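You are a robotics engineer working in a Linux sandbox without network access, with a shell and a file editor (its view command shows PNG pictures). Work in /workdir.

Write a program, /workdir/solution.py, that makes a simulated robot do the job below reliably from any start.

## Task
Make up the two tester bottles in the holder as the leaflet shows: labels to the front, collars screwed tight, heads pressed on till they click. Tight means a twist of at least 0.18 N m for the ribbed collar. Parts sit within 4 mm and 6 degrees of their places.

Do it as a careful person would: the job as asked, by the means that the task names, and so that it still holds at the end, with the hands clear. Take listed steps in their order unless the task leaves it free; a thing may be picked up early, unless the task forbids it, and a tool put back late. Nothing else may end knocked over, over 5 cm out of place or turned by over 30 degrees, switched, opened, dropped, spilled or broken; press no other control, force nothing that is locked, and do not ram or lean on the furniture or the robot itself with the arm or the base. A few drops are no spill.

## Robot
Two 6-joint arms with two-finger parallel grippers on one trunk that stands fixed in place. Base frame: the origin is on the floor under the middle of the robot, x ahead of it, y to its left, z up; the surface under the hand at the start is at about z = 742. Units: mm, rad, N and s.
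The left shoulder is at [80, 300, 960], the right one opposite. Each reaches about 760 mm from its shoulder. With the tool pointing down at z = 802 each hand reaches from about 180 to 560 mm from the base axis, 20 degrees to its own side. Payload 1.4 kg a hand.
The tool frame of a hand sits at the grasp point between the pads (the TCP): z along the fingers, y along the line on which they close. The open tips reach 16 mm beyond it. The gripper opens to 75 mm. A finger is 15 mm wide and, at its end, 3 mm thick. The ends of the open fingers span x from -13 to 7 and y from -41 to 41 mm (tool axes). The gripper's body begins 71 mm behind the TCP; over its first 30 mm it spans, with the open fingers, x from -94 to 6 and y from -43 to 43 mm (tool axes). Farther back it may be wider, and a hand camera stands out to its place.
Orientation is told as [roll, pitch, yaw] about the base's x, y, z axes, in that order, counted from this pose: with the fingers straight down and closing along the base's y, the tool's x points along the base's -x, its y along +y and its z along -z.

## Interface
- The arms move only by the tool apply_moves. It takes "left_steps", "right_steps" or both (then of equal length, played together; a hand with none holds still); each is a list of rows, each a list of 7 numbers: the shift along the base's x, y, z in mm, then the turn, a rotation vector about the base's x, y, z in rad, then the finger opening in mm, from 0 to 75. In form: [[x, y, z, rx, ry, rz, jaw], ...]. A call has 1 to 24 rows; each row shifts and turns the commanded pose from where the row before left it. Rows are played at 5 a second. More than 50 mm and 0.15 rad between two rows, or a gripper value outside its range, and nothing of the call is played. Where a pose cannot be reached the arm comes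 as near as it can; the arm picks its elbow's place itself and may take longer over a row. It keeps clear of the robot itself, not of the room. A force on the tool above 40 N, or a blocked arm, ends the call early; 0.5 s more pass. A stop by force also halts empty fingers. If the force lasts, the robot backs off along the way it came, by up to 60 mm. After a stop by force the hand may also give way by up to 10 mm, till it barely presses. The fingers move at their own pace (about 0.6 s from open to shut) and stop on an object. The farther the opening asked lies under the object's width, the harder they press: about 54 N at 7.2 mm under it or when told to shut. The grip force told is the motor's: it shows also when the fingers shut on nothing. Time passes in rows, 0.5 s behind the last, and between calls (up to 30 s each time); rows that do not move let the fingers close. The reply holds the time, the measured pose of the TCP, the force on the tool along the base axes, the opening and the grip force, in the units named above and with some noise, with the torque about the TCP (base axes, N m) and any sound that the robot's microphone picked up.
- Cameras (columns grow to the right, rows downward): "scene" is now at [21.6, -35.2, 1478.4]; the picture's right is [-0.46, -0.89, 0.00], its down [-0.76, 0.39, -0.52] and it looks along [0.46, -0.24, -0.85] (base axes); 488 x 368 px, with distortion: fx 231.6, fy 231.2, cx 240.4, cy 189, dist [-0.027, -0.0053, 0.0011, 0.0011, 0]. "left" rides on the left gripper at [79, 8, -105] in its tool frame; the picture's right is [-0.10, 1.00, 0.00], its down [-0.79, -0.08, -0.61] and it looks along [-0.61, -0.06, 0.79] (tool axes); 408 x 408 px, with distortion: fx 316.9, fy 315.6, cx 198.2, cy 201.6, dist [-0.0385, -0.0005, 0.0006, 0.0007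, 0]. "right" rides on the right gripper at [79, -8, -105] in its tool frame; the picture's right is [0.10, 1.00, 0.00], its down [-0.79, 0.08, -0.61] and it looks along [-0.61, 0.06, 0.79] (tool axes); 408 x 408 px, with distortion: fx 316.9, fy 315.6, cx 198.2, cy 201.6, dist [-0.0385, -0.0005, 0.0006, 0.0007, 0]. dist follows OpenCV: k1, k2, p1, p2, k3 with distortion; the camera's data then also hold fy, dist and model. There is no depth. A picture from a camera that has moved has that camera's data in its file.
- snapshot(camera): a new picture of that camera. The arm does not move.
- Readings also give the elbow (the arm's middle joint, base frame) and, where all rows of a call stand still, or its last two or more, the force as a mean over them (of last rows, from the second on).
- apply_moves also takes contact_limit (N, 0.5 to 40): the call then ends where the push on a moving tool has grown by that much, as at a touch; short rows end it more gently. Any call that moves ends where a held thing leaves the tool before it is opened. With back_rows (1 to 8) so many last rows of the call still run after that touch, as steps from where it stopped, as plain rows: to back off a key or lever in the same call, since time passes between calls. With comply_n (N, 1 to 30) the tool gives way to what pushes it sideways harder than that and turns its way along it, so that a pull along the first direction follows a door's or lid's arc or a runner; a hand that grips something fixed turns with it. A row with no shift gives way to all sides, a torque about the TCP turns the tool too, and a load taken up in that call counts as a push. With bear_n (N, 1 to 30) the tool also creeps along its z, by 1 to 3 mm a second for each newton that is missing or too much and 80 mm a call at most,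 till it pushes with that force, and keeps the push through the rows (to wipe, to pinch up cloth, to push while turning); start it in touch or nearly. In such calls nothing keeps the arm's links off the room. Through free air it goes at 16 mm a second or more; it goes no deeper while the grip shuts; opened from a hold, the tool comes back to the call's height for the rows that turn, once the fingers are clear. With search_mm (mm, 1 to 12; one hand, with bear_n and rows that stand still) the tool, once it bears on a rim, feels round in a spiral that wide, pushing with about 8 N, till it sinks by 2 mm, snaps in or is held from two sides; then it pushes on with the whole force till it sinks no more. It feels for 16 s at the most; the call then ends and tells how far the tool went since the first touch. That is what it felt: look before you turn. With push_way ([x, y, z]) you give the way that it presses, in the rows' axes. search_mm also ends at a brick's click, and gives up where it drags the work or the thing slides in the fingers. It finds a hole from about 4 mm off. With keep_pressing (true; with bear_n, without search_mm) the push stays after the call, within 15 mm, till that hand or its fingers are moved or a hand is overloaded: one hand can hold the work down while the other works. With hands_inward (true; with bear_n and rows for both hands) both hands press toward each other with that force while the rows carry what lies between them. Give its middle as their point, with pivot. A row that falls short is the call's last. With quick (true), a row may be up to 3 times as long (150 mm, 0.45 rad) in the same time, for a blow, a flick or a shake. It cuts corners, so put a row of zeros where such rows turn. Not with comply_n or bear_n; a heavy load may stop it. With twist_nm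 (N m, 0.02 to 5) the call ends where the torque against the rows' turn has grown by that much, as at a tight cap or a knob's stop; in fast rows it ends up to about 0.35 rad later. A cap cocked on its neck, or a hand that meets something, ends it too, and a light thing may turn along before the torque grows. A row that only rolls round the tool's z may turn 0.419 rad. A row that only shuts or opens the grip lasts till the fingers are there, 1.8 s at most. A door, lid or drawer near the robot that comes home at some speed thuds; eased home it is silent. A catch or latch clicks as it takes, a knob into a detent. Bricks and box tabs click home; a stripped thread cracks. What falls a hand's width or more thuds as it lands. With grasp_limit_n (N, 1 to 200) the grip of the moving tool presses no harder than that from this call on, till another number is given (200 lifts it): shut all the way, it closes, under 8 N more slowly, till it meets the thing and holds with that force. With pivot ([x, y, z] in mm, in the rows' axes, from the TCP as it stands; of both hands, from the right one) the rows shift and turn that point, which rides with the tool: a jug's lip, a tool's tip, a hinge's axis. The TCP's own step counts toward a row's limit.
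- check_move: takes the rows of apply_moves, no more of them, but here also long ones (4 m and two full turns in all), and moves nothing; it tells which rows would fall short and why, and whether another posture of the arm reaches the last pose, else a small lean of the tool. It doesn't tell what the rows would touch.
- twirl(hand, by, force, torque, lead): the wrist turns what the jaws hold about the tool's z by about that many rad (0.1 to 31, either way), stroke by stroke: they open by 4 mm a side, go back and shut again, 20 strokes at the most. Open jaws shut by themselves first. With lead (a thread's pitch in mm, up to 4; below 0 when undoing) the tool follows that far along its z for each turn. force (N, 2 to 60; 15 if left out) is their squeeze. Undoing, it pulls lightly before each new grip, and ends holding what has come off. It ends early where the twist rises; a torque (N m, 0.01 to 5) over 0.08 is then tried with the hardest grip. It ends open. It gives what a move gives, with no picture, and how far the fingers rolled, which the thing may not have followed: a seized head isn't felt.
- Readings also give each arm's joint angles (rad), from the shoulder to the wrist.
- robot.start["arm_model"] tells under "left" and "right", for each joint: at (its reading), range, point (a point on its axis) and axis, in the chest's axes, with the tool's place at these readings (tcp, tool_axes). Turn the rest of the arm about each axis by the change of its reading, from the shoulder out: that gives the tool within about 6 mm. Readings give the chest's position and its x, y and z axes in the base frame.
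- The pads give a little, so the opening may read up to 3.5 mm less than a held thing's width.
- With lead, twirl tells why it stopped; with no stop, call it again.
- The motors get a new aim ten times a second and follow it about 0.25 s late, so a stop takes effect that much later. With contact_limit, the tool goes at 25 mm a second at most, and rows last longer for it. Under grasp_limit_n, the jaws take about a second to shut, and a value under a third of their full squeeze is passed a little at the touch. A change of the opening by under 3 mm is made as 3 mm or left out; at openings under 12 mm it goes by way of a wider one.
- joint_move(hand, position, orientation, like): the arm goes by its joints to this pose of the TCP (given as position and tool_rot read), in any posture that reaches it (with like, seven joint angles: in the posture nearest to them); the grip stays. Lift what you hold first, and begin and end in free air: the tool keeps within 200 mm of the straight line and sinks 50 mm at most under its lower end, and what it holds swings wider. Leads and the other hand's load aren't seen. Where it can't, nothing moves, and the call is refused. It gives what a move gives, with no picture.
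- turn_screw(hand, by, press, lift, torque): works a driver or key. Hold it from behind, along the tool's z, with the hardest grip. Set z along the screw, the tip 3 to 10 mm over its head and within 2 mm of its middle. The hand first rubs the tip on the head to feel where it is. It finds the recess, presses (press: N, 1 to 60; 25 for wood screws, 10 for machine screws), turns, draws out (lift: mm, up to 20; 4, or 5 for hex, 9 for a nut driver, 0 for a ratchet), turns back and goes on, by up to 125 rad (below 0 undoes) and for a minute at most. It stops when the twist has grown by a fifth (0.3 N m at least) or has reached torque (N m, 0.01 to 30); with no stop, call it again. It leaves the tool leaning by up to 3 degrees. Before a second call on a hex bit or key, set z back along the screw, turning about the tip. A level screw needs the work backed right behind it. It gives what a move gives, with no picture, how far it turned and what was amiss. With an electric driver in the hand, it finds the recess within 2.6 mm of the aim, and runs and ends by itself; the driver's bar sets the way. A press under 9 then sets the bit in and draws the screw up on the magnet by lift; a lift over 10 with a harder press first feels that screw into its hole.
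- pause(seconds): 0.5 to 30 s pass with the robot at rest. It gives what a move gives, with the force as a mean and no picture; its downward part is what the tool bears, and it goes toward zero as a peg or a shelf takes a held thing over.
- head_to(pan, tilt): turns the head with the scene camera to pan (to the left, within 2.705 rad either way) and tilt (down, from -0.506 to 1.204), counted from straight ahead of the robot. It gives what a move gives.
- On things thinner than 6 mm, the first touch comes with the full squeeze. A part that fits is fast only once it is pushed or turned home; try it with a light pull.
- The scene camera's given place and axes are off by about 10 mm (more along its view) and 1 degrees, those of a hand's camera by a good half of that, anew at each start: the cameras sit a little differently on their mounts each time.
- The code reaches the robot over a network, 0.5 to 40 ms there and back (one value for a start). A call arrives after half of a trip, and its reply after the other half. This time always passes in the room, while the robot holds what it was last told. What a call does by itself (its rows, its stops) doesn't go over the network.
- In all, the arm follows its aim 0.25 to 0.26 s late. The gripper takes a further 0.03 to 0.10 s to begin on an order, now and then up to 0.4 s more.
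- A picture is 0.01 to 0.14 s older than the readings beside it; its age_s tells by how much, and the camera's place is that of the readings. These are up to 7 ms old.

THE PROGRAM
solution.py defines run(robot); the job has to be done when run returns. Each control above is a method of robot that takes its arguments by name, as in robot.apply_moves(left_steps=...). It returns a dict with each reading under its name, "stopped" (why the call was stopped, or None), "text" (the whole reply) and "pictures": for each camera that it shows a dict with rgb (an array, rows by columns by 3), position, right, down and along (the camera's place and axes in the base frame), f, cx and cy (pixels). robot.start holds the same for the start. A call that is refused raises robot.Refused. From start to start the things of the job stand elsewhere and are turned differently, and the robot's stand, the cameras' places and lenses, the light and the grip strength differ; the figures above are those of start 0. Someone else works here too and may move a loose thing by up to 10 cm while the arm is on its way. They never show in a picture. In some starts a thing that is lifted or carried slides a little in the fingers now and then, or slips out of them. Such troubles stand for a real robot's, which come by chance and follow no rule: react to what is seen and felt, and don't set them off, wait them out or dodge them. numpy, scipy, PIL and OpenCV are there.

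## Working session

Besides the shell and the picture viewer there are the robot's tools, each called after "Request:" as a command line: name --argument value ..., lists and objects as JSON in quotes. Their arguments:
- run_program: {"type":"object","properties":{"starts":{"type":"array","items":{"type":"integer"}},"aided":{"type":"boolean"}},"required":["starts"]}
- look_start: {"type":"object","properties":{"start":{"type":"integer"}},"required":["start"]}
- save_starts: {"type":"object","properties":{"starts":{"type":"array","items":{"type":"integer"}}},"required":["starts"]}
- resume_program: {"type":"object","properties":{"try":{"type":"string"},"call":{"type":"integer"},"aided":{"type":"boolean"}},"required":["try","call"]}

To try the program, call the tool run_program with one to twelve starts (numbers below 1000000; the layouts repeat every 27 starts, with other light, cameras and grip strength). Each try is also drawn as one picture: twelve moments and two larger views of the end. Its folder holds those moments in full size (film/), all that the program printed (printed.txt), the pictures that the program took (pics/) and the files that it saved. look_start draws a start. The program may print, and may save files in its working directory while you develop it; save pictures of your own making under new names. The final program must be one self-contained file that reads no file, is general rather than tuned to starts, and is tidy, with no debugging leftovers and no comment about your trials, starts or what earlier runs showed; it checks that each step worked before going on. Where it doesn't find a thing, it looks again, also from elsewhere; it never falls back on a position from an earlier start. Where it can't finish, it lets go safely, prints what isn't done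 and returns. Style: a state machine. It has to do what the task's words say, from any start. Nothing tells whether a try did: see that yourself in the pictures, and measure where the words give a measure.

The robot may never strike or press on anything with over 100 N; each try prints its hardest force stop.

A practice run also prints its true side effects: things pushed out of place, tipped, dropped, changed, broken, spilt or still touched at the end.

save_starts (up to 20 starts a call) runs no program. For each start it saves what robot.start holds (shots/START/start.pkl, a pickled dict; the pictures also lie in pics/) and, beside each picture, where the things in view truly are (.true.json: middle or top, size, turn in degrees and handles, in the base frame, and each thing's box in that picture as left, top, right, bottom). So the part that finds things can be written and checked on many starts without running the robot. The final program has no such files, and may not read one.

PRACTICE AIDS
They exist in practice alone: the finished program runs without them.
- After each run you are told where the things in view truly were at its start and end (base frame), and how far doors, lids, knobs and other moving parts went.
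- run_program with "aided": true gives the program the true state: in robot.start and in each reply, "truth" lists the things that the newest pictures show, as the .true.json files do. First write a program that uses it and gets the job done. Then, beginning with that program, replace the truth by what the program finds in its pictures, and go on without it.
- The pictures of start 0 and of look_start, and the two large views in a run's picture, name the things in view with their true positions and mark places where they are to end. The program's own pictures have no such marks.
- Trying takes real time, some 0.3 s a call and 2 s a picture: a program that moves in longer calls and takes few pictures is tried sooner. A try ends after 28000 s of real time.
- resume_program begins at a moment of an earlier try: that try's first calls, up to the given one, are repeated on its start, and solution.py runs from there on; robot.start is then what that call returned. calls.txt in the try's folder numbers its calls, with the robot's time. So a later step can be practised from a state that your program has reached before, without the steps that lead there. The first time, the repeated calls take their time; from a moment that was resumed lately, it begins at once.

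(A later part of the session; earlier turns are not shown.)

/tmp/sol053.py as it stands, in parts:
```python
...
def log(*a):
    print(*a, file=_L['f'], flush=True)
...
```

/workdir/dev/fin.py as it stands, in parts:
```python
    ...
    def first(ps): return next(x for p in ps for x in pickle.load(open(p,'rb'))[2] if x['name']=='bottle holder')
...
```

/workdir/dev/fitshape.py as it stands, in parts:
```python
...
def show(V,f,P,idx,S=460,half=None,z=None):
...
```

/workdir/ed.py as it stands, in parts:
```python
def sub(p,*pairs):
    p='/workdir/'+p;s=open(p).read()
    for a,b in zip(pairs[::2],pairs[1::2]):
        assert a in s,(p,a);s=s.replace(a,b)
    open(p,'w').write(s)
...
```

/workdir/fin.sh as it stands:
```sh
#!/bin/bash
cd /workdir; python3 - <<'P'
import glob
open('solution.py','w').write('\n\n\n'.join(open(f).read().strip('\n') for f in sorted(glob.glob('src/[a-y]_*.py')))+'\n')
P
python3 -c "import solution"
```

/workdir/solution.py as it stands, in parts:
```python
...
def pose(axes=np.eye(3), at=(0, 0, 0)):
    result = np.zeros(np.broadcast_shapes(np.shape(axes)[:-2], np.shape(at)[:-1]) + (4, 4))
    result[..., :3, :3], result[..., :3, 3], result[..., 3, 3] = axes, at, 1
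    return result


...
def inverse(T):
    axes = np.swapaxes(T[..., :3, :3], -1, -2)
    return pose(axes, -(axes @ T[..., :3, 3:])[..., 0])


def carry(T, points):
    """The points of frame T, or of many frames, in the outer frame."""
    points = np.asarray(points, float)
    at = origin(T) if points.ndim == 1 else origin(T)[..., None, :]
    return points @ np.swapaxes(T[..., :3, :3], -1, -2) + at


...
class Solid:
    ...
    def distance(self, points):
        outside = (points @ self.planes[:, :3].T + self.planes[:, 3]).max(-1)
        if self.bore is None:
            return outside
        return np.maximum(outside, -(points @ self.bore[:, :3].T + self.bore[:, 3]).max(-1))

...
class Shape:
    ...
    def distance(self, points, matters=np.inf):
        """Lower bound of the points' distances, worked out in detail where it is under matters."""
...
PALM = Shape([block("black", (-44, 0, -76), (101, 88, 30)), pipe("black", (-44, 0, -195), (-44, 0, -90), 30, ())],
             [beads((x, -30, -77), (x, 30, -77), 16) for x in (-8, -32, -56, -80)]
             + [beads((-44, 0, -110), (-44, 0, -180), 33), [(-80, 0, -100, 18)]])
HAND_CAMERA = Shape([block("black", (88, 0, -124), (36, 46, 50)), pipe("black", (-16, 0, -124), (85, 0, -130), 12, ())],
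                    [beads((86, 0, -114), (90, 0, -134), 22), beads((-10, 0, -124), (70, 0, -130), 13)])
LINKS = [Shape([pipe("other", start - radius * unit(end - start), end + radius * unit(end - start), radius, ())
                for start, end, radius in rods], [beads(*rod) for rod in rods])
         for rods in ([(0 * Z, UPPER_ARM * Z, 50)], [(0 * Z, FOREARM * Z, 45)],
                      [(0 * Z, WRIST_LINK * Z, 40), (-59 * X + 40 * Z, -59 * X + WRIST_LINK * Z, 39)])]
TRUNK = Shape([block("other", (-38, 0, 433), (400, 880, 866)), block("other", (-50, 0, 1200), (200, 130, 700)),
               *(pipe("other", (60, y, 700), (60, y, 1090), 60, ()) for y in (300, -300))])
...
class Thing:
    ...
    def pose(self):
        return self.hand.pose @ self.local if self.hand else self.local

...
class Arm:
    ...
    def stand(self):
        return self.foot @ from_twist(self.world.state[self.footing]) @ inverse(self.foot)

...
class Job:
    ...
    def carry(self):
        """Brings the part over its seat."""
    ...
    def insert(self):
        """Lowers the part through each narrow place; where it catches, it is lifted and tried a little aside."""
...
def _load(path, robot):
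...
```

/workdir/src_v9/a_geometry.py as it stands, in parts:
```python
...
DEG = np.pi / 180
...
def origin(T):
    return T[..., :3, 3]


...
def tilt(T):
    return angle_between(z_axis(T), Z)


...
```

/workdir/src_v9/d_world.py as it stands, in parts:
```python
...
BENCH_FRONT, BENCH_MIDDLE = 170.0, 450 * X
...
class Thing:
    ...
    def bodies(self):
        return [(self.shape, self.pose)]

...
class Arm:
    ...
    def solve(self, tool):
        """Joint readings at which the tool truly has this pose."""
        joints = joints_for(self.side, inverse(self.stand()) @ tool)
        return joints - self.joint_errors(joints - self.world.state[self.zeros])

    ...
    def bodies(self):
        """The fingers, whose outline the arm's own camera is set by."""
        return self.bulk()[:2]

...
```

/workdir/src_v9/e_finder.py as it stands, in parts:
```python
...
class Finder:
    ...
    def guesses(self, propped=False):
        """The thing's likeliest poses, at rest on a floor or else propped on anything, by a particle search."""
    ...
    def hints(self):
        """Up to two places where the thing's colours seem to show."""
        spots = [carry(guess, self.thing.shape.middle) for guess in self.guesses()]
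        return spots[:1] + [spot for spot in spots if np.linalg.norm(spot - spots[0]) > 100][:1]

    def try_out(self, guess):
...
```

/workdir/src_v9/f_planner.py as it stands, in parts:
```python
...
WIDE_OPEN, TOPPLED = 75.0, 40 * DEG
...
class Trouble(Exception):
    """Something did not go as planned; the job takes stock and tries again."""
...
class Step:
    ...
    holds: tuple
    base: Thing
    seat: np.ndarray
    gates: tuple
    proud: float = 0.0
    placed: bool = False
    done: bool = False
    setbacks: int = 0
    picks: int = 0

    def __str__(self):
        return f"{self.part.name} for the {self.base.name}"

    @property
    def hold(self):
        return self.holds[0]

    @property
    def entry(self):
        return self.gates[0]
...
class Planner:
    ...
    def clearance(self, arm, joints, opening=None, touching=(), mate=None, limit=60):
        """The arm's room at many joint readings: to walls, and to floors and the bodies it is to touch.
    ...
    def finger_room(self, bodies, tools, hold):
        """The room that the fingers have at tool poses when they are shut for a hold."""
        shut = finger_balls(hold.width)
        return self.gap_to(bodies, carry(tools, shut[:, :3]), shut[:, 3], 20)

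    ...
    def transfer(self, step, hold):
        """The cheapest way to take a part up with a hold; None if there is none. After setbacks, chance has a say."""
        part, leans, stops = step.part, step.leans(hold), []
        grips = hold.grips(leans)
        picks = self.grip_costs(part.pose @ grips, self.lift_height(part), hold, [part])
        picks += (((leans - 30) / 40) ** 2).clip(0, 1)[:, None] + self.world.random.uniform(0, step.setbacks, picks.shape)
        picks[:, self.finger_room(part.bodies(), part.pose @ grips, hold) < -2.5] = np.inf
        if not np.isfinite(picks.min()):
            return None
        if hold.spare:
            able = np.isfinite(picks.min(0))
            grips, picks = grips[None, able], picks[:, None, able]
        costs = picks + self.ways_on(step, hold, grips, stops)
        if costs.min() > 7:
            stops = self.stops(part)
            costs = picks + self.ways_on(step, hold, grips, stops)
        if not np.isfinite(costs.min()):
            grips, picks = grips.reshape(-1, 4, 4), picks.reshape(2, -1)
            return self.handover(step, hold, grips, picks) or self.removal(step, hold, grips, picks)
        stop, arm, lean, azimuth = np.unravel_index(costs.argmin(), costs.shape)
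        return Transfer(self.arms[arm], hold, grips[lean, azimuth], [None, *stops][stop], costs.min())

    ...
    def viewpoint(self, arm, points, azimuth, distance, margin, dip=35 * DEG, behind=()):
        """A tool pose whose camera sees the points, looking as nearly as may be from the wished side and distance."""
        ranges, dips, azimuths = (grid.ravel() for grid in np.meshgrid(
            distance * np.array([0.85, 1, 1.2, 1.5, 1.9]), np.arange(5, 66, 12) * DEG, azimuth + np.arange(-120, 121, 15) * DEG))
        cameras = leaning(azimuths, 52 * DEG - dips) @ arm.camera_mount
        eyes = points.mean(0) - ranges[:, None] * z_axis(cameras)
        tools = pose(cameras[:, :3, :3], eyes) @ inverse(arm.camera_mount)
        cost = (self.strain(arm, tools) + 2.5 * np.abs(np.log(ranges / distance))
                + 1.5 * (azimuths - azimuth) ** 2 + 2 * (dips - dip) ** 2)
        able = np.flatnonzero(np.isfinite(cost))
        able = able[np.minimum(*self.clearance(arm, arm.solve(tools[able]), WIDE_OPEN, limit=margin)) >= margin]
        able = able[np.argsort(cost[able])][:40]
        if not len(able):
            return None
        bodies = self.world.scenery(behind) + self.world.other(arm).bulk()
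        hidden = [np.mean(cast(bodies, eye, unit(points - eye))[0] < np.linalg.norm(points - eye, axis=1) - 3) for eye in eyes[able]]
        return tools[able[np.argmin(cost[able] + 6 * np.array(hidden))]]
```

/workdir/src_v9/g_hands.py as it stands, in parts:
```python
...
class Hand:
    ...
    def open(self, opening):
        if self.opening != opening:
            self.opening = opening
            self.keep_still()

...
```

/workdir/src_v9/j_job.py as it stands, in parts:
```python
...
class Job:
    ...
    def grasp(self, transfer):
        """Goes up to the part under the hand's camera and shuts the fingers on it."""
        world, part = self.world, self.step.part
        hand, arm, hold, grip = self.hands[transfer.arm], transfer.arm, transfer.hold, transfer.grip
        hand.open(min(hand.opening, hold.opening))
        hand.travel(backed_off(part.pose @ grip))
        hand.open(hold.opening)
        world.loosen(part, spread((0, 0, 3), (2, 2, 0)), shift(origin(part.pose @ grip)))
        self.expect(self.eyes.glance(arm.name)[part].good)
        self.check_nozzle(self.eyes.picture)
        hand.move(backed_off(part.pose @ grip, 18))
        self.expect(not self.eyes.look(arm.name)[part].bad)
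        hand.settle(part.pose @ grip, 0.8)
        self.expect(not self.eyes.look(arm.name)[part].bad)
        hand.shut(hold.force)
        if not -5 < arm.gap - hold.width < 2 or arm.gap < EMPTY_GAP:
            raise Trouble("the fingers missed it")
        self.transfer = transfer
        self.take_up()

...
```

```bash
cd /workdir && sed -n 1,112p runs/055_start235/log.txt | cut -c1-260; grep -n "def on_bench" -A12 src/d_world.py; grep -n "body" runs/055_start235/calls.txt | cut -c1-400 | head
```

```text
== PICK step9 head call628 cpu1
   c629 t1022 l n2 d[0. 0. 0.] r[0. 0. 0.] j33  -> [319.9 175.5 851.5] F[ 1.3 -1.2  0.2] M[-0.01, -0.02, -0.01] g32.5/0.1  
   c630 t1023 l n7 d[ 51.6 -22.5 -48.4] r[-23.8 -21.4 -23.9] j33  -> [371.5 153.6 803.5] F[ 4.3 -2.  -1.7] M[0.02, 0.06, 0.07] g32.5/0.0  
  p1 l ho344:79 bobo53:91 pubo64:81 grbo57:95 grri5:54 co03:76 he0142:81 T[ 0.5 -1.6  3.1]/72 T[ 0.4 -1.5  2.9]
   c632 t1026 l n4 d[  5.5  -8.9 -24. ] r[-0.1 -0.1  0.7] j33  -> [376.5 145.  781. ] F[-0.3  1.3  1.3] M[0.01, 0.04, -0.01] g32.5/0.0  
  p2 l ho308:78 bobo55:92 pubo66:83 grbo32:98 he0161:80 T[ 0.5 -1.5  3.3]/72 T[ 0.4 -1.5  3. ]
   c634 t1028 l n4 d[  2.2  -6.5 -17.2] r[ 0.1  0.1 -0. ] j33  -> [378.2 137.5 763.6] F[-1.7  0.7  1.7] M[-0.01, 0.01, -0.04] g32.5/0.1  
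   c635 t1029 l n2 d[ 0.3  0.4 -0.3] r[0.  0.  0.1] j33  -> [378.7 138.  762.8] F[-1.   1.   0.5] M[-0.03, 0.02, 0.04] g32.5/0.1  
  p3 l ho265:75 bobo45:91 pubo57:85 grbo16:98 he0154:76 T[ 0.5 -1.4  3.4]/72 T[ 0.5 -1.5  3. ]
   c637 t1031 l n3 d[0. 0. 0.] r[0. 0. 0.] j0 {'grasp_limit_n': 20} -> [379.3 138.5 762.9] F[-0.3  0.   0.8] M[-0.01, 0.01, 0.0] g22.7/18.4  
!! Trouble the fingers missed it
== RECOVER step9 head call637 cpu17
   c638 t1032 l n2 d[0. 0. 0.] r[0. 0. 0.] j0  -> [379.3 138.5 762.9] F[-1.1  0.   0.3] M[-0.01, 0.01, -0.01] g22.7/18.5  
   c639 t1033 l n2 d[0. 0. 0.] r[0. 0. 0.] j35  -> [379.2 138.4 762.8] F[ 0.5  0.3 -0.8] M[0.03, 0.0, -0.01] g34.7/0.0  
   c640 t1034 l n5 d[-7.5 13.5 41.8] r[0.1 0.2 0.1] j35  -> [372.3 151.4 804.2] F[ 0.3 -0.2 -1.4] M[0.01, -0.05, 0.03] g34.7/0.1  
   c641 t1035 r n2 d[0. 0. 0.] r[0. 0. 0.] j75  -> [ 235.1 -502.5 1034.5] F[ 0.9 -0.3  1.5] M[0.01, 0.01, 0.03] g75.0/0.0  
   c642 t1039 l n18 d[-140.6  362.5  233.4] r[  0.6  15.8 116.9] j35  -> [ 230.2  515.5 1037. ] F[-0.1  0.9 -2.3] M[0.0, 0.0, -0.02] g34.7/0.2  
== CHOOSE step9 head call642 cpu17
  p4 s ho194:62 bobo98:90 pubo225:79 grbo46:72 pibo47:78 grri13:58 piri14:69 pu110:84 co020:67 co126:76 he020:91 he124:83 T[ 0.5 -1.5  3.2]/72 T[ 0.5 -1.5  2.9]
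== PICK step9 head call643 cpu17
   c644 t1056 l n2 d[0. 0. 0.] r[0. 0. 0.] j33  -> [ 230.   515.5 1037.3] F[0.7 0.6 0.8] M[-0.05, 0.0, 0.0] g31.9/0.0  
   c645 t1061 l n19 d[ 140.9 -362.5 -233. ] r[  -0.7  -15.8 -116.9] j33  -> [372.7 152.1 807.1] F[ 3.3 -1.4 -0.6] M[-0.04, 0.05, 0.02] g31.9/0.1  
      lag [-1.  -0.1 -2.5] [  0.3   5.5   6.4 -10.9  -3.2  -4.7]
  p5 l ho357:81 bobo54:94 pubo67:83 grbo55:97 grri5:35 he0142:81 T[ 0.  -1.5  3.3]/72 T[ 0.5 -1.5  2.9]
   c647 t1064 l n4 d[  4.2  -8.3 -25.6] r[-0.1 -0.  -0.5] j33  -> [376.9 143.4 780.2] F[-0.9  0.9  2. ] M[-0.01, 0.07, -0.01] g31.9/0.0  
  p6 l ho309:78 bobo54:95 pubo64:87 grbo30:97 grri2:13 he0157:79 T[ 0.1 -1.5  3.3]/72 T[ 0.5 -1.5  2.9]
   c649 t1065 l n4 d[  2.2  -5.8 -17. ] r[0.  0.1 0.2] j33  -> [378.1 137.3 763.4] F[-0.4  0.6  0.7] M[-0.02, 0.03, -0.01] g31.9/0.0  
   c650 t1066 l n2 d[ 0.2  0.4 -0.2] r[-0.   0.1  0.1] j33  -> [378.7 137.9 762.6] F[-1.2  0.3  0.8] M[0.02, 0.01, -0.06] g31.9/0.2  
  p7 l ho260:76 bobo45:92 pubo59:89 grbo15:100 he0155:78 T[ 0.1 -1.5  3.3]/72 T[ 0.5 -1.6  2.9]
   c652 t1068 l n3 d[0. 0. 0.] r[0. 0. 0.] j0 {'grasp_limit_n': 20} -> [379.5 138.  763. ] F[ 0.2 -1.1  1.3] M[0.04, 0.04, -0.01] g23.0/16.6  
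!! Trouble the fingers missed it
== RECOVER step9 head call652 cpu35
   c653 t1069 l n2 d[0. 0. 0.] r[0. 0. 0.] j0  -> [379.5 138.  763. ] F[ 0.3 -0.5  1.1] M[0.06, 0.03, 0.02] g23.0/16.1  
   c654 t1070 l n2 d[0. 0. 0.] r[0. 0. 0.] j35  -> [379.6 137.8 762.6] F[-0.2  0.1  1.8] M[0.04, 0.06, 0.02] g35.0/0.1  
   c655 t1071 l n5 d[-6.8 13.  41.7] r[ 0.  -0.1 -0.1] j35  -> [372.5 151.  802.8] F[ 2.5 -1.5 -1.6] M[-0.01, 0.0, -0.01] g35.0/0.1  
   c656 t1072 r n2 d[0. 0. 0.] r[0. 0. 0.] j75  -> [ 235.1 -502.5 1034.4] F[ 1.4 -1.7  1. ] M[0.01, -0.02, 0.05] g75.0/0.1  
   c657 t1076 l n19 d[-141.2  363.3  233.9] r[  0.7  15.7 117.2] j35  -> [ 231.   515.4 1036.6] F[2.  2.3 2.8] M[-0.02, 0.03, -0.03] g35.0/0.1  
== CHOOSE step9 head call657 cpu35
  p8 s ho194:62 bobo98:90 pubo225:78 grbo46:73 pibo47:78 grri13:60 piri15:79 pu110:86 co020:71 co126:72 he020:92 he124:83 T[ 1.1 -0.6  3.1]/72 T[ 0.5 -1.6  2.8]
== PICK step9 head call658 cpu36
   c659 t1093 l n2 d[0. 0. 0.] r[0. 0. 0.] j33  -> [ 231.2  515.2 1036.3] F[-0.5 -0.1  0. ] M[0.01, 0.01, 0.01] g31.9/0.0  
   c660 t1098 l n19 d[ 140.6 -362.9 -232.8] r[  -0.7  -15.6 -117.2] j33  -> [371.2 152.3 805.9] F[0.  0.8 1.6] M[0.03, 0.02, 0.03] g31.9/0.1  
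  p9 l ho353:79 bobo54:93 pubo67:84 grbo55:97 grri4:26 he0142:80 T[ 0.6 -1.   3.1]/72 T[ 0.5 -1.6  2.8]
   c662 t1100 l n4 d[  3.7  -8.8 -25.4] r[-0.1 -0.2  1. ] j33  -> [375.3 142.9 779.9] F[-0.9  1.1  1.3] M[-0.02, 0.03, -0.05] g31.9/0.1  
  p10 l ho307:76 bobo54:92 pubo69:88 grbo32:97 he0160:78 T[ 0.6 -1.   3.1]/72 T[ 0.5 -1.6  2.8]
   c664 t1102 l n4 d[  2.8  -5.6 -17. ] r[0.  0.1 0. ] j33  -> [378.  136.8 762.7] F[-2.1  0.9  1.1] M[-0.04, 0.0, -0.02] g31.9/0.0  
  p11 l ho275:74 bobo44:91 pubo64:89 grbo19:99 he0153:76 T[ 0.6 -1.   3.2]/73 T[ 0.5 -1.6  2.8]
   c666 t1104 l n3 d[0. 0. 0.] r[0. 0. 0.] j0 {'grasp_limit_n': 20} -> [378.3 137.1 762.5] F[ 0.3  0.7 -0.6] M[0.0, -0.01, 0.03] g22.7/18.2  
!! Trouble the fingers missed it
== RECOVER step9 head call666 cpu53
   c667 t1105 l n2 d[0. 0. 0.] r[0. 0. 0.] j0  -> [378.3 137.1 762.5] F[-1.5  0.5 -0.1] M[-0.01, 0.0, 0.0] g22.7/18.2  
   c668 t1106 l n2 d[0. 0. 0.] r[0. 0. 0.] j35  -> [379.4 136.5 762.9] F[-0.1 -0.5  0.4] M[0.03, 0.1, 0.02] g34.7/0.0  
   c669 t1107 l n5 d[-6.8 12.3 42. ] r[ 0.  -0.4 -0. ] j35  -> [371.8 149.8 804.2] F[ 2.4 -1.  -3.1] M[0.01, -0.07, -0.01] g34.7/0.2  
   c670 t1108 r n2 d[0. 0. 0.] r[0. 0. 0.] j75  -> [ 235.  -502.5 1034.4] F[ 0.8 -0.8  0.8] M[0.03, -0.01, 0.04] g75.0/0.0  
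   c671 t1112 l n18 d[-140.3  364.5  233.2] r[  0.2  15.8 116.1] j35  -> [ 231.5  514.5 1035.5] F[ 0.6  0.5 -2. ] M[0.06, -0.03, 0.01] g34.7/0.3  
      lag [-0.4 -0.4  2.3] [-1.  -0.6 -8.7  8.9  0.7  6.8]
== CHOOSE step9 head call671 cpu53
  p12 s ho194:62 bobo98:90 pubo225:79 grbo46:73 pibo47:76 grri13:60 piri15:83 pu110:86 co020:69 co126:74 he020:95 he124:83 T[ 0.6 -1.1  3. ]/72 T[ 0.5 -1.6  2.7]
== PICK step9 head call672 cpu54
   c673 t1130 l n2 d[0. 0. 0.] r[0. 0. 0.] j33  -> [ 231.2  514.6 1036.2] F[ 0.3  0.1 -0.6] M[0.01, -0.02, 0.0] g31.9/0.1  
   c674 t1134 l n19 d[ 135.1 -353.6 -236.6] r[  -3.5  -31.9 -115.2] j33  -> [367.  161.6 801.4] F[0.8 0.6 1.9] M[0.04, 0.07, 0.09] g31.9/0.1  
  p13 l ho428:74 bobo57:90 pubo55:81 grbo81:99 he0149:81 T[ 0.9 -2.9  2.7]/72 T[ 0.5 -1.6  2.8]
   c676 t1137 l n4 d[  5.6 -14.2 -23. ] r[-0.2 -0.3  2.1] j33  -> [372.6 146.9 778.9] F[-0.6  1.2  1.8] M[0.04, 0.02, -0.02] g31.9/0.1  
  p14 l ho370:72 bobo51:70 pubo99:90 grbo51:100 he0161:70 T[ 0.9 -2.8  2.9]/72 T[ 0.5 -1.6  2.8]
   c678 t1138 l n4 d[  3.8  -7.9 -15.9] r[-0.1 -0.   0. ] j33  -> [376.1 138.3 762.5] F[-0.8  1.2  2.2] M[-0.01, 0.02, -0.03] g31.9/0.1  
  p15 l ho332:67 bobo43:67 pubo83:88 grbo39:100 he0151:45 T[-1.1  1.1  1.8]/93 T[ 0.5 -1.6  2.8]
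   c680 t1141 l n3 d[0. 0. 0.] r[0. 0. 0.] j0 {'grasp_limit_n': 20} -> [376.5 138.3 762.7] F[0.2 0.1 0.3] M[0.01, 0.0, 0.01] g16.0/16.5  
   c681 t1142 l n4 d[ 0.5 -0.3 25.1] r[0.1 0.  0.1] j0  -> [376.  138.3 786.9] F[ 1.  -0.4 -0.9] M[0.01, 0.01, -0.04] g16.0/17.4  
== CHOOSE step9 head call681 cpu72
  p16 s ho194:61 bobo17:100 pubo225:79 grbo46:72 pibo47:77 grri13:58 piri15:81 pu110:87 co020:67 co126:71 he012:73 he124:83 inhand[-10.7   0.   18. ] a[-49.1  -0.4] T[0.  0.3 3.4]/94 T[ 0.5 -1.6  2.7]
== SET_ASIDE step9 head call682 cpu72
   c683 t1145 l n13 d[  14.6 -296.7   13.4] r[ 13.7   1.4 -38.2] j0  -> [ 391.5 -157.9  802.4] F[-5.2  5.4  0.1] M[-0.05, 0.0, 0.02] g16.0/17.5  
   c684 t1149 r n13 d[ -25.9  384.8 -157.4] r[-3.6 -9.  32.2] j75  -> [ 207.  -118.2  876.1] F[1.1 2.2 1.4] M[-0.01, 0.09, 0.0] g75.0/0.0  
  p17 r ho186:65 pubo182:72 grbo15:91 he046:76 inhand[-13.   -1.3  18.1] a[-47.2  -5.3] T[-2.1 -0.7  4.1]/107 T[ 0.5 -1.6  2.8]
  p18 l pubo101:95 he0126:53 inhand[-13.7  -1.4  18.5] a[-47.3  -5.4] T[-0.8 -0.9  3.5]/107 T[ 0.4 -1.3  2.8]
  p18 l he0122:66 inhand[-13.4  -0.8  21. ] a[-43.4  -3. ] T[-0.6 -2.3  1.5]/107 T[ 0.4 -1.3  2.8]
  p19 r ho185:66 pubo188:74 grbo15:88 he040:82 inhand[-12.2  -0.5  19.7] a[-43.1  -3.1] T[-0.  -0.6  2.5]/107 T[ 0.4 -1.3  2.8]
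   c688 t1152 l n12 d[ -0.7   4.5 -28.3] r[-9.8  2.9  2. ] j0  -> [ 390.1 -153.3  771. ] F[ 2.9 -3.3 -1.3] M[0.01, -0.02, 0.04] g16.0/17.6  
  p20 l pubo54:88 he0118:59 inhand[-12.5  -0.4  19.5] a[-43.3  -2.6] T[0.5 0.3 2.7]/98 T[ 0.4 -1.3  2.8]
  p20 l he0128:58 inhand[-14.1  -1.2  22.5] a[-43.7  -2.6] T[-0.9 -2.7  1.5]/98 T[ 0.4 -1.3  2.8]
  p21 r ho57:56 pubo188:74 grbo13:97 he051:79 inhand[-13.2  -0.6  20.3] a[-43.   -3.9] T[ 0.  -0.9  2.8]/98 T[ 0.4 -1.3  2.8]
   c691 t1154 l n4 d[ 2.6  1.3 -4.5] r[-0.5 -0.4  0.9] j0  -> [ 392.3 -152.9  767.9] F[ 0.3 -0.6  1.4] M[0.02, 0.01, -0.01] g16.0/17.2  
   c692 t1155 l n2 d[0. 0. 0.] r[0. 0. 0.] j33  -> [ 391.9 -152.2  766.6] F[ 2.4 -1.8 -0.3] M[0.09, 0.06, 0.04] g33.0/0.0  
   c693 t1156 l n5 d[ 0.6 21.1 38.3] r[-0.  -0.1 -0.2] j33  -> [ 393.6 -131.2  803.9] F[ 2.4 -2.6 -1.1] M[-0.03, -0.01, 0.02] g33.0/0.0  
      lag [-0.3 -0.1  2.2] [ 1.1 -2.1 -8.3 15.5  1.2 -5.3]
  p22 l pubo100:87 he0147:83 T[-0.5 -0.4  3. ]/93 T[ 0.4 -1.2  2.8]
== CHOOSE step9 head call694 cpu74
  p23 s bobo6:1 pubo163:75 grbo1:3 grri3:39 pu14:66 co015:73 co13:100 he126:82
== LOCATE step9 head call695 cpu74
   c696 t1162 l n24 d[-147.9  641.8  230.3] r[ 17.9  40.3 142.2] j33  -> [ 247.3  510.6 1036.5] F[0.5 2.6 2. ] M[-0.02, -0.02, -0.05] g33.0/0.0  
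   c697 t1163 l n1 d[-15.3   4.6   2.3] r[0.1 0.9 3.2] j33  -> [ 231.6  515.1 1037.9] F[1.2 2.1 2.1] M[-0.02, -0.01, -0.05] g33.0/0.0  
   c698 t1166 r n12 d[ 124.6 -107.8   25.2] r[-6.1 31.6 60.4] j75  -> [ 332.  -226.8  902. ] F[-4.8 -1.6 -0.8] M[-0.01, -0.07, -0.05] g75.0/0.0  
  p24 r ho384:80 pubo77:95 pibo12:95
  hints [ 192.4 -163.6  751.8] [ 380.4 -160.   752.2] ([380.0, -160.0, 750.0], 4.0, 93)
   c700 t1170 r n8 d[-240.4   39.1   -7.6] r[  1.2  -1.5 -41.4] j75  -> [ 100.8 -185.7  897.4] F[0.7 0.  0.6] M[0.01, -0.02, 0.02] g75.0/0.2  {'right hand out of reach, approached as far as the arm can': "row 8 (row 8: the arm would meet the robot's body; shor
!! Trouble the right arm fell short
== RECOVER step9 head call700 cpu76
   c701 t1170 l n2 d[0. 0. 0.] r[0. 0. 0.] j33  -> [ 231.6  514.9 1037.8] F[1.3 1.4 1.7] M[0.01, -0.03, -0.02] g33.0/0.0  
   c702 t1171 r n2 d[0. 0. 0.] r[0. 0. 0.] j75  -> [ 100.9 -185.7  897.4] F[0.7 1.4 0.9] M[-0.02, 0.02, -0.01] g75.0/0.1  
   c703 t1174 r n13 d[ 132.2 -318.1  138.6] r[ -5.6 -11.  -57. ] j75  -> [ 232.  -502.  1036.5] F[-1.5  1.3 -2.2] M[-0.06, -0.02, -0.04] g75.0/0.0  
      lag [ 1.  -1.8 -0.5] [-1.8  4.9 -2.4 -4.8 -2.3 -7.8]
== CHOOSE step9 head call703 cpu76
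  p25 s ho194:61 bobo98:89 pubo225:79 grbo46:73 pibo47:78 grri13:56 piri15:83 pu110:88 co020:67 co126:71 he121:86
== LOCATE step9 head call704 cpu76
   c705 t1180 r n22 d[ 158.4  262.7 -134. ] r[ -3.   21.3 138.5] j75  -> [ 390.3 -239.3  901.6] F[-0.1 -0.1  0.6] M[0.0, 0.02, 0.03] g75.0/0.0  
  p26 r ho132:62 pubo92:69
  hints [ 196.9 -201.   751.8] [ 376.6 -160.7  752.2] ([380.0, -160.0, 750.0], 4.0, 93)
   c707 t1185 r n17 d[-296.    54.9   -7.4] r[   2.2   -3.1 -106. ] j75  -> [ 111.9 -183.7  902.3] F[1.2 0.3 0.6] M[0.0, -0.03, 0.02] g75.0/0.0  {'right hand out of reach, approached as far as the arm can': "row 16 (row 16: the arm would meet the robot's body;
!! Trouble the right arm fell short
== RECOVER step9 head call707 cpu77
   c708 t1186 l n2 d[0. 0. 0.] r[0. 0. 0.] j33  -> [ 231.6  514.9 1037.8] F[1.4 1.4 1.1] M[0.02, -0.03, -0.03] g33.0/0.0  
   c709 t1187 r n2 d[0. 0. 0.] r[0. 0. 0.] j75  -> [ 111.9 -183.7  902.3] F[2.1 1.2 0.5] M[-0.04, 0.0, 0.0] g75.0/0.0  
214:    def on_bench(self, spots):
215-        """Whether spots lie on the clear part of the bench, between the robot and the leaflet."""
216-        behind = (spots - origin(self.holder.pose)[:2]) @ self.holder.pose[:2, 0] * self.holder.known
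217-        return (spots[..., 0] > BENCH_FRONT) & (behind < BACKDROP.corners[:, 0].min() - 20)
218-
219-    @staticmethod
220-    def edge_of(fixture, points):
221-        """How far points lie outside a fixture's nearest side, and which way that side faces."""
222-        sides = fixture.shape.box[[0, 1, 3, 4]] @ inverse(fixture.pose)
223-        beyond = points @ sides[:, :3].T + sides[:, 3]
224-        return beyond.max(-1), sides[beyond.argmax(-1), :3]
225-
226-    def riders(self, fixture):
```

```bash
cd /workdir && grep -h -o "would meet the robot's body[^\"]*" runs/05*/log.txt | cut -c1-300 | head; grep -c "fell short" runs/05*/log.txt | grep -v ":0"; grep -n "c700\|c707" runs/055_start235/log.txt | cut -c1-600; cat > /tmp/t.py <<'E'
import sys; sys.path.insert(0,'/workdir')
import solution as S
from solution import *
for f in ('c700_RECOVER','c707_RECOVER'):
    job=S._load(f'/workdir/runs/055_start235/st/{f}.job',None)
    arm=job.world.arms['right']
    print(arm.joints, arm.pose.round(2))
    frames=arm.frames(arm.joints)
    T=arm.stand()
    for name,shape,fr in [('palm',PALM,frames[-1]),('cam',HAND_CAMERA,frames[-1])]+[(f'l{i}',l,fr) for i,(l,fr) in enumerate(zip(LINKS,frames[1:]))]:
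        c=carry(fr,shape.balls[:,:3]); d=TRUNK.distance(carry(inverse(T),c),shape.balls[:,3]+200)-shape.balls[:,3]
        print(name,d.min().round(1),c[d.argmin()])
E
python3 /tmp/t.py
```

```text
would meet the robot's body; short by 8.0 mm and 0.035 rad)
would meet the robot's body; short by 12.0 mm and 0.105 rad)
runs/055_start235/log.txt:2
95:   c700 t1170 r n8 d[-240.4   39.1   -7.6] r[  1.2  -1.5 -41.4] j75  -> [ 100.8 -185.7  897.4] F[0.7 0.  0.6] M[0.01, -0.02, 0.02] g75.0/0.2  {'right hand out of reach, approached as far as the arm can': "row 8 (row 8: the arm would meet the robot's body; short by 8.0 mm and 0.035 rad)"}
108:   c707 t1185 r n17 d[-296.    54.9   -7.4] r[   2.2   -3.1 -106. ] j75  -> [ 111.9 -183.7  902.3] F[1.2 0.3 0.6] M[0.0, -0.03, 0.02] g75.0/0.0  {'right hand out of reach, approached as far as the arm can': "row 16 (row 16: the arm would meet the robot's body; short by 12.0 mm and 0.105 rad)"}
[ 1.  -0.4  2.5  1.1  1.6  0.8] [[  -1.    -0.1   -0.    96.9]
 [  -0.1    1.     0.  -183.4]
 [   0.     0.    -1.   903.3]
 [   0.     0.     0.     1. ]]
palm 28.3 [ 109.1 -212.5  980.1]
cam 35.5 [  12.7 -193.3 1018.2]
l0 -108.7 [  57.9 -302.1 1004.6]
l1 12.5 [ 119.3 -211.8 1153. ]
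l2 51.0 [ 142.8 -178.8 1069. ]
[ 0.9 -0.4  2.5  1.1  1.6  1. ] [[  -1.     0.1   -0.   108.8]
 [   0.1    1.     0.  -181.3]
 [   0.    -0.    -1.   908.4]
 [   0.     0.     0.     1. ]]
palm 31.3 [ 114.4 -212.2  985.3]
cam 53.8 [  75.8 -177.  1036.5]
l0 -108.5 [  58.1 -302.  1004.7]
l1 16.4 [ 129.5 -217.3 1157. ]
l2 52.5 [ 156.  -187.1 1073.8]
```

```bash
cd /workdir && cat > /tmp/t.py <<'E'
import re,glob,numpy as np
P=[]
for f in glob.glob('runs/05[34]*/log.txt'):
    for l in open(f):
        m=re.match(r'   c\d+ t\d+ ([lr]) .*-> \[([^\]]*)\]',l)
        if m:
            p=np.array(m[2].split(),float); s=300 if m[1]=='l' else -300
            P.append((np.hypot(p[0]-80,p[1]-s),*p))
P=np.array(P); P=P[P[:,0].argsort()]
np.set_printoptions(suppress=True,precision=0)
print(len(P)); print(P[:60:3]); P=P[P[:,1].argsort()]; print(P[:60:3])
E
python3 /tmp/t.py; grep -n "BENCH_FRONT" src/*.py; grep -n "def joint_room" -B8 -A5 src/a_geometry.py; grep -n "foot" src/*.py
```

```text
4316
[[ 159.  238. -320.  948.]
 [ 174.  252.  274.  878.]
 [ 207.  279. -356.  906.]
 [ 210.  239. -163.  967.]
 [ 214.  271. -398.  904.]
 [ 220.  294.  249.  913.]
 [ 227.  303.  345.  908.]
 [ 231.  286. -195.  954.]
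 [ 236.  315. -272.  887.]
 [ 247.  321. -353.  934.]
 [ 248.  283.  158.  897.]
 [ 249.  231.  497. 1041.]
 [ 249.  246. -486. 1035.]
 [ 250.  230.  500. 1038.]
 [ 250.  233.  498. 1033.]
 [ 250.  236.  496. 1038.]
 [ 251.  249. -485. 1031.]
 [ 251.  233. -499. 1044.]
 [ 251.  226. -505. 1036.]
 [ 252.  234.  499. 1034.]]
[[ 171.  204. -183.  949.]
 [ 308.  207.   19.  916.]
 [ 251.  226. -505. 1036.]
 [ 257.  226. -511. 1040.]
 [ 253.  227. -506. 1035.]
 [ 254.  228. -507. 1038.]
 [ 260.  228. -513. 1030.]
 [ 254.  228. -506. 1036.]
 [ 261.  229.  514. 1036.]
 [ 261.  229.  515. 1037.]
 [ 249.  230.  499. 1038.]
 [ 260.  230.  513. 1048.]
 [ 263.  230.  516. 1037.]
 [ 249.  230.  499. 1038.]
 [ 263.  231.  515. 1042.]
 [ 260.  231.  512. 1036.]
 [ 249.  231.  498. 1039.]
 [ 253.  231.  503. 1032.]
 [ 249.  231.  498. 1041.]
 [ 263.  231.  515. 1037.]]
src/d_world.py:3:BENCH_FRONT, BENCH_MIDDLE = 170.0, 450 * X
src/d_world.py:217:        return (spots[..., 0] > BENCH_FRONT) & (behind < BACKDROP.corners[:, 0].min() - 20)
160-    bend = np.arccos(cosine)
161-    shoulder = np.arctan2(out, up) - np.arctan2(FOREARM * np.sin(bend), UPPER_ARM + FOREARM * cosine)
162-    elbow = bend + FOREARM_CRANK
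163-    roll = heading(turn(X, swing) @ turn(Y, -pitch) @ in_plane)
164-    return np.stack([-side * azimuth, shoulder, elbow, pitch - shoulder - elbow,
165-                     np.pi / 2 + side * swing, -side * roll], -1)
166-
167-
168:def joint_room(joints):
169-    return np.minimum(joints - JOINT_LOW, JOINT_HIGH - joints).min(-1)
170-
171-
172-def gravity_torques(side, joints):
173-    """Rough torque of the arm's own weight on each joint, in N m."""
src/b_shapes.py:170:# Every thing has its origin in the middle of its foot; its front faces along -x.
src/b_shapes.py:203:    """A box with widely rounded sides and shoulder, and a narrowly rounded foot."""
src/b_shapes.py:205:    top, foot = posts + (SHOULDER_TOP - wide) * Z, posts + narrow * Z
src/b_shapes.py:207:    foot_rim = (foot[:, None] + (wide - narrow) * compass(48)).reshape(-1, 3)
src/b_shapes.py:208:    planes = np.minimum(bounding_planes(top, normals, wide), bounding_planes(foot_rim, normals, narrow))
src/b_shapes.py:211:        edges += [straight_edge(foot[i], top[i], (wide, wide)), straight_edge(top[i - 1], top[i], (wide, wide)),
src/b_shapes.py:212:                  straight_edge(foot[i - 1] + out, foot[i] + out, (narrow, narrow))]
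src/d_world.py:42:        self.footing = world.allot(spread((0.4, 0.8, 0.4), 8))
src/d_world.py:44:        self.foot = shift(SHOULDER_AXIS * [1, self.side, 1])
src/d_world.py:66:        return self.foot @ from_twist(self.world.state[self.footing]) @ inverse(self.foot)
src/d_world.py:83:        x, y, _ = point - origin(self.foot)
src/d_world.py:112:        result[:, self.footing] = adjoint(self.foot)
src/f_planner.py:361:        inward = unit((origin(arm.foot) - origin(tools)) * [1, 1, 0])
src/g_hands.py:128:        return self.arm.foot @ turn(Z, azimuth) @ shift((270, 0, 80)) @ leaning(0, 15 * DEG)
```

```bash
cd /workdir && cat > /tmp/p.py <<'E'
from ed import sub
sub('src/f_planner.py',
"""        able = np.flatnonzero(np.isfinite(cost))
        able = able[np.minimum(*self.clearance(arm, arm.solve(tools[able]), WIDE_OPEN""",
"""        able = np.flatnonzero(np.isfinite(cost) & (origin(tools)[:, 0] > BENCH_FRONT))
        able = able[np.minimum(*self.clearance(arm, arm.solve(tools[able]), WIDE_OPEN""",
'''"""A tool pose whose camera sees the points, looking as nearly as may be from the wished side and distance."""''',
'''"""A tool pose over the bench whose camera sees the points, as nearly as may be from the wished side and distance."""''',
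"""    picks: int = 0

""","""    picks: int = 0
    misses: tuple = ()  # the tool poses at which the fingers did not get the part

""",
"""        picks[:, self.finger_room(part.bodies(), part.pose @ grips, hold) < -2.5] = np.inf
""","""        picks[:, self.finger_room(part.bodies(), part.pose @ grips, hold) < -2.5] = np.inf
        for miss in step.misses:
            apart = inverse(miss) @ part.pose @ grips
            picks += 5 * ((tilt(apart) < 12 * DEG) & (np.linalg.norm(origin(apart), axis=-1) < 6))
""")
sub('src/j_job.py',
"""            raise Trouble("the fingers missed it")""","""            self.step.misses += (arm.pose,)
            raise Trouble("the fingers missed it")""")
sub('src/e_finder.py',
'''        """Up to two places where the thing's colours seem to show."""
        spots = [carry(guess, self.thing.shape.middle) for guess in self.guesses()]
        return spots[:1] + [spot for spot in spots if np.linalg.norm(spot - spots[0]) > 100][:1]
''','''        """Up to two places where the thing's colours seem to show, the nearer one first."""
        spots = [carry(guess, self.thing.shape.middle) for guess in self.guesses()]
        spots = spots[:1] + [spot for spot in spots if np.linalg.norm(spot - spots[0]) > 100][:1]
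        return sorted(spots, key=lambda spot: np.linalg.norm(spot - self.near))
''')
E
PYTHONPATH=. python3 /tmp/p.py; grep -n "def tilt" -A3 src/a_geometry.py; grep -n "def pose" -B1 -A4 src/d_world.py; ./mk.sh "RESUME='/workdir/runs/054_start235/st/c628_PICK.job'"; ls runs/054_start235/st/c62* runs/055_start235/st/c62*
```

```text
73:def tilt(T):
74-    return angle_between(z_axis(T), Z)
75-
76-
19-    @property
20:    def pose(self):
21-        return self.hand.pose @ self.local if self.hand else self.local
22-
23-    def bodies(self):
24-        return [(self.shape, self.pose)]
--
78-    @property
79:    def pose(self):
80-        return self.frames(self.joints)[-1]
81-
82-    def bearing(self, point):
83-        x, y, _ = point - origin(self.foot)
runs/054_start235/st/c628_PICK.job
runs/054_start235/st/c628_RAKE.job
runs/054_start235/st/c628_RECOVER.job
runs/055_start235/st/c628_PICK.job
```

Request:
resume_program --try "054_start235" --call 628 --aided true

```text
start 235: the program ran to its end; ended at 1169 s after 90 calls; force stops 0; side effects: none; picture: runs/056_start235/film.png
truly, at the start (base frame, mm): green bottle middle [556.0, 198.0, 829.0], turned -176.0 degrees; green neck ring middle [630.0, 236.0, 747.0], turned -33.0 degrees; pump middle [624.0, -189.0, 853.0], turned -84.0 degrees; pink bottle middle [549.0, 349.0, 829.0], turned 33.0 degrees; pink neck ring middle [436.0, 238.0, 755.0], turned 25.0 degrees; pump middle [632.0, -259.0, 853.0], turned -84.0 degrees; ribbed collar middle [532.0, -156.0, 759.0], turned -84.0 degrees; pump head middle [530.0, -259.0, 760.0], turned -84.0 degrees; ribbed collar middle [538.0, -208.0, 759.0], turned -84.0 degrees; pump head middle [543.0, -313.0, 760.0], turned 59.0 degrees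; bottle board middle [505.0, 266.0, 745.0], turned -79.0 degrees
truly, at the end (base frame, mm): green bottle middle [517.0, 68.0, 833.0], turned -83.0 degrees; green neck ring middle [516.0, 68.0, 887.0], turned -53.0 degrees; pump middle [517.0, 69.0, 857.0], turned -66.0 degrees; pink bottle middle [531.0, -31.0, 833.0], turned -82.0 degrees; pink neck ring middle [531.0, -30.0, 887.0], turned 2.0 degrees; pump middle [532.0, -30.0, 857.0], turned -56.0 degrees; ribbed collar middle [531.0, -31.0, 908.0], turned -107.0 degrees; pump head middle [519.0, -32.0, 952.0], turned -81.0 degrees; ribbed collar middle [517.0, 68.0, 908.0], turned -129.0 degrees; pump head middle [504.0, 67.0, 952.0], turned -80.0 degrees
Both testers are made up.
```

```bash
cd /workdir && grep -n -E "^==|^!!|hints|find" runs/056_start235/log.txt | cut -c1-160; ./fin.sh; wc solution.py; python3 -m pyflakes solution.py 2>&1 | head; awk 'length>135' solution.py | wc -l
```

```text
1:== PICK step9 head call628 cpu0
13:== CHOOSE step9 head call639 cpu16
15:== SET_ASIDE step9 head call640 cpu16
31:== CHOOSE step9 head call654 cpu17
33:== PICK step9 head call655 cpu17
45:== CHOOSE step9 head call665 cpu32
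47:== HAND_OVER step9 head call666 cpu33
70:== CHOOSE step9 head call686 cpu45
72:== CARRY step9 head call687 cpu45
82:== PRESS step9 head call694 cpu47
106:== RELEASE step9 head call712 cpu52
111:== CHECK step9 head call714 cpu52
116:== CHOOSE step9 head call716 cpu53
117:== FINISH step9 head call716 cpu53
  2360  14112 123868 solution.py
python3.13: No module named pyflakes
3
```

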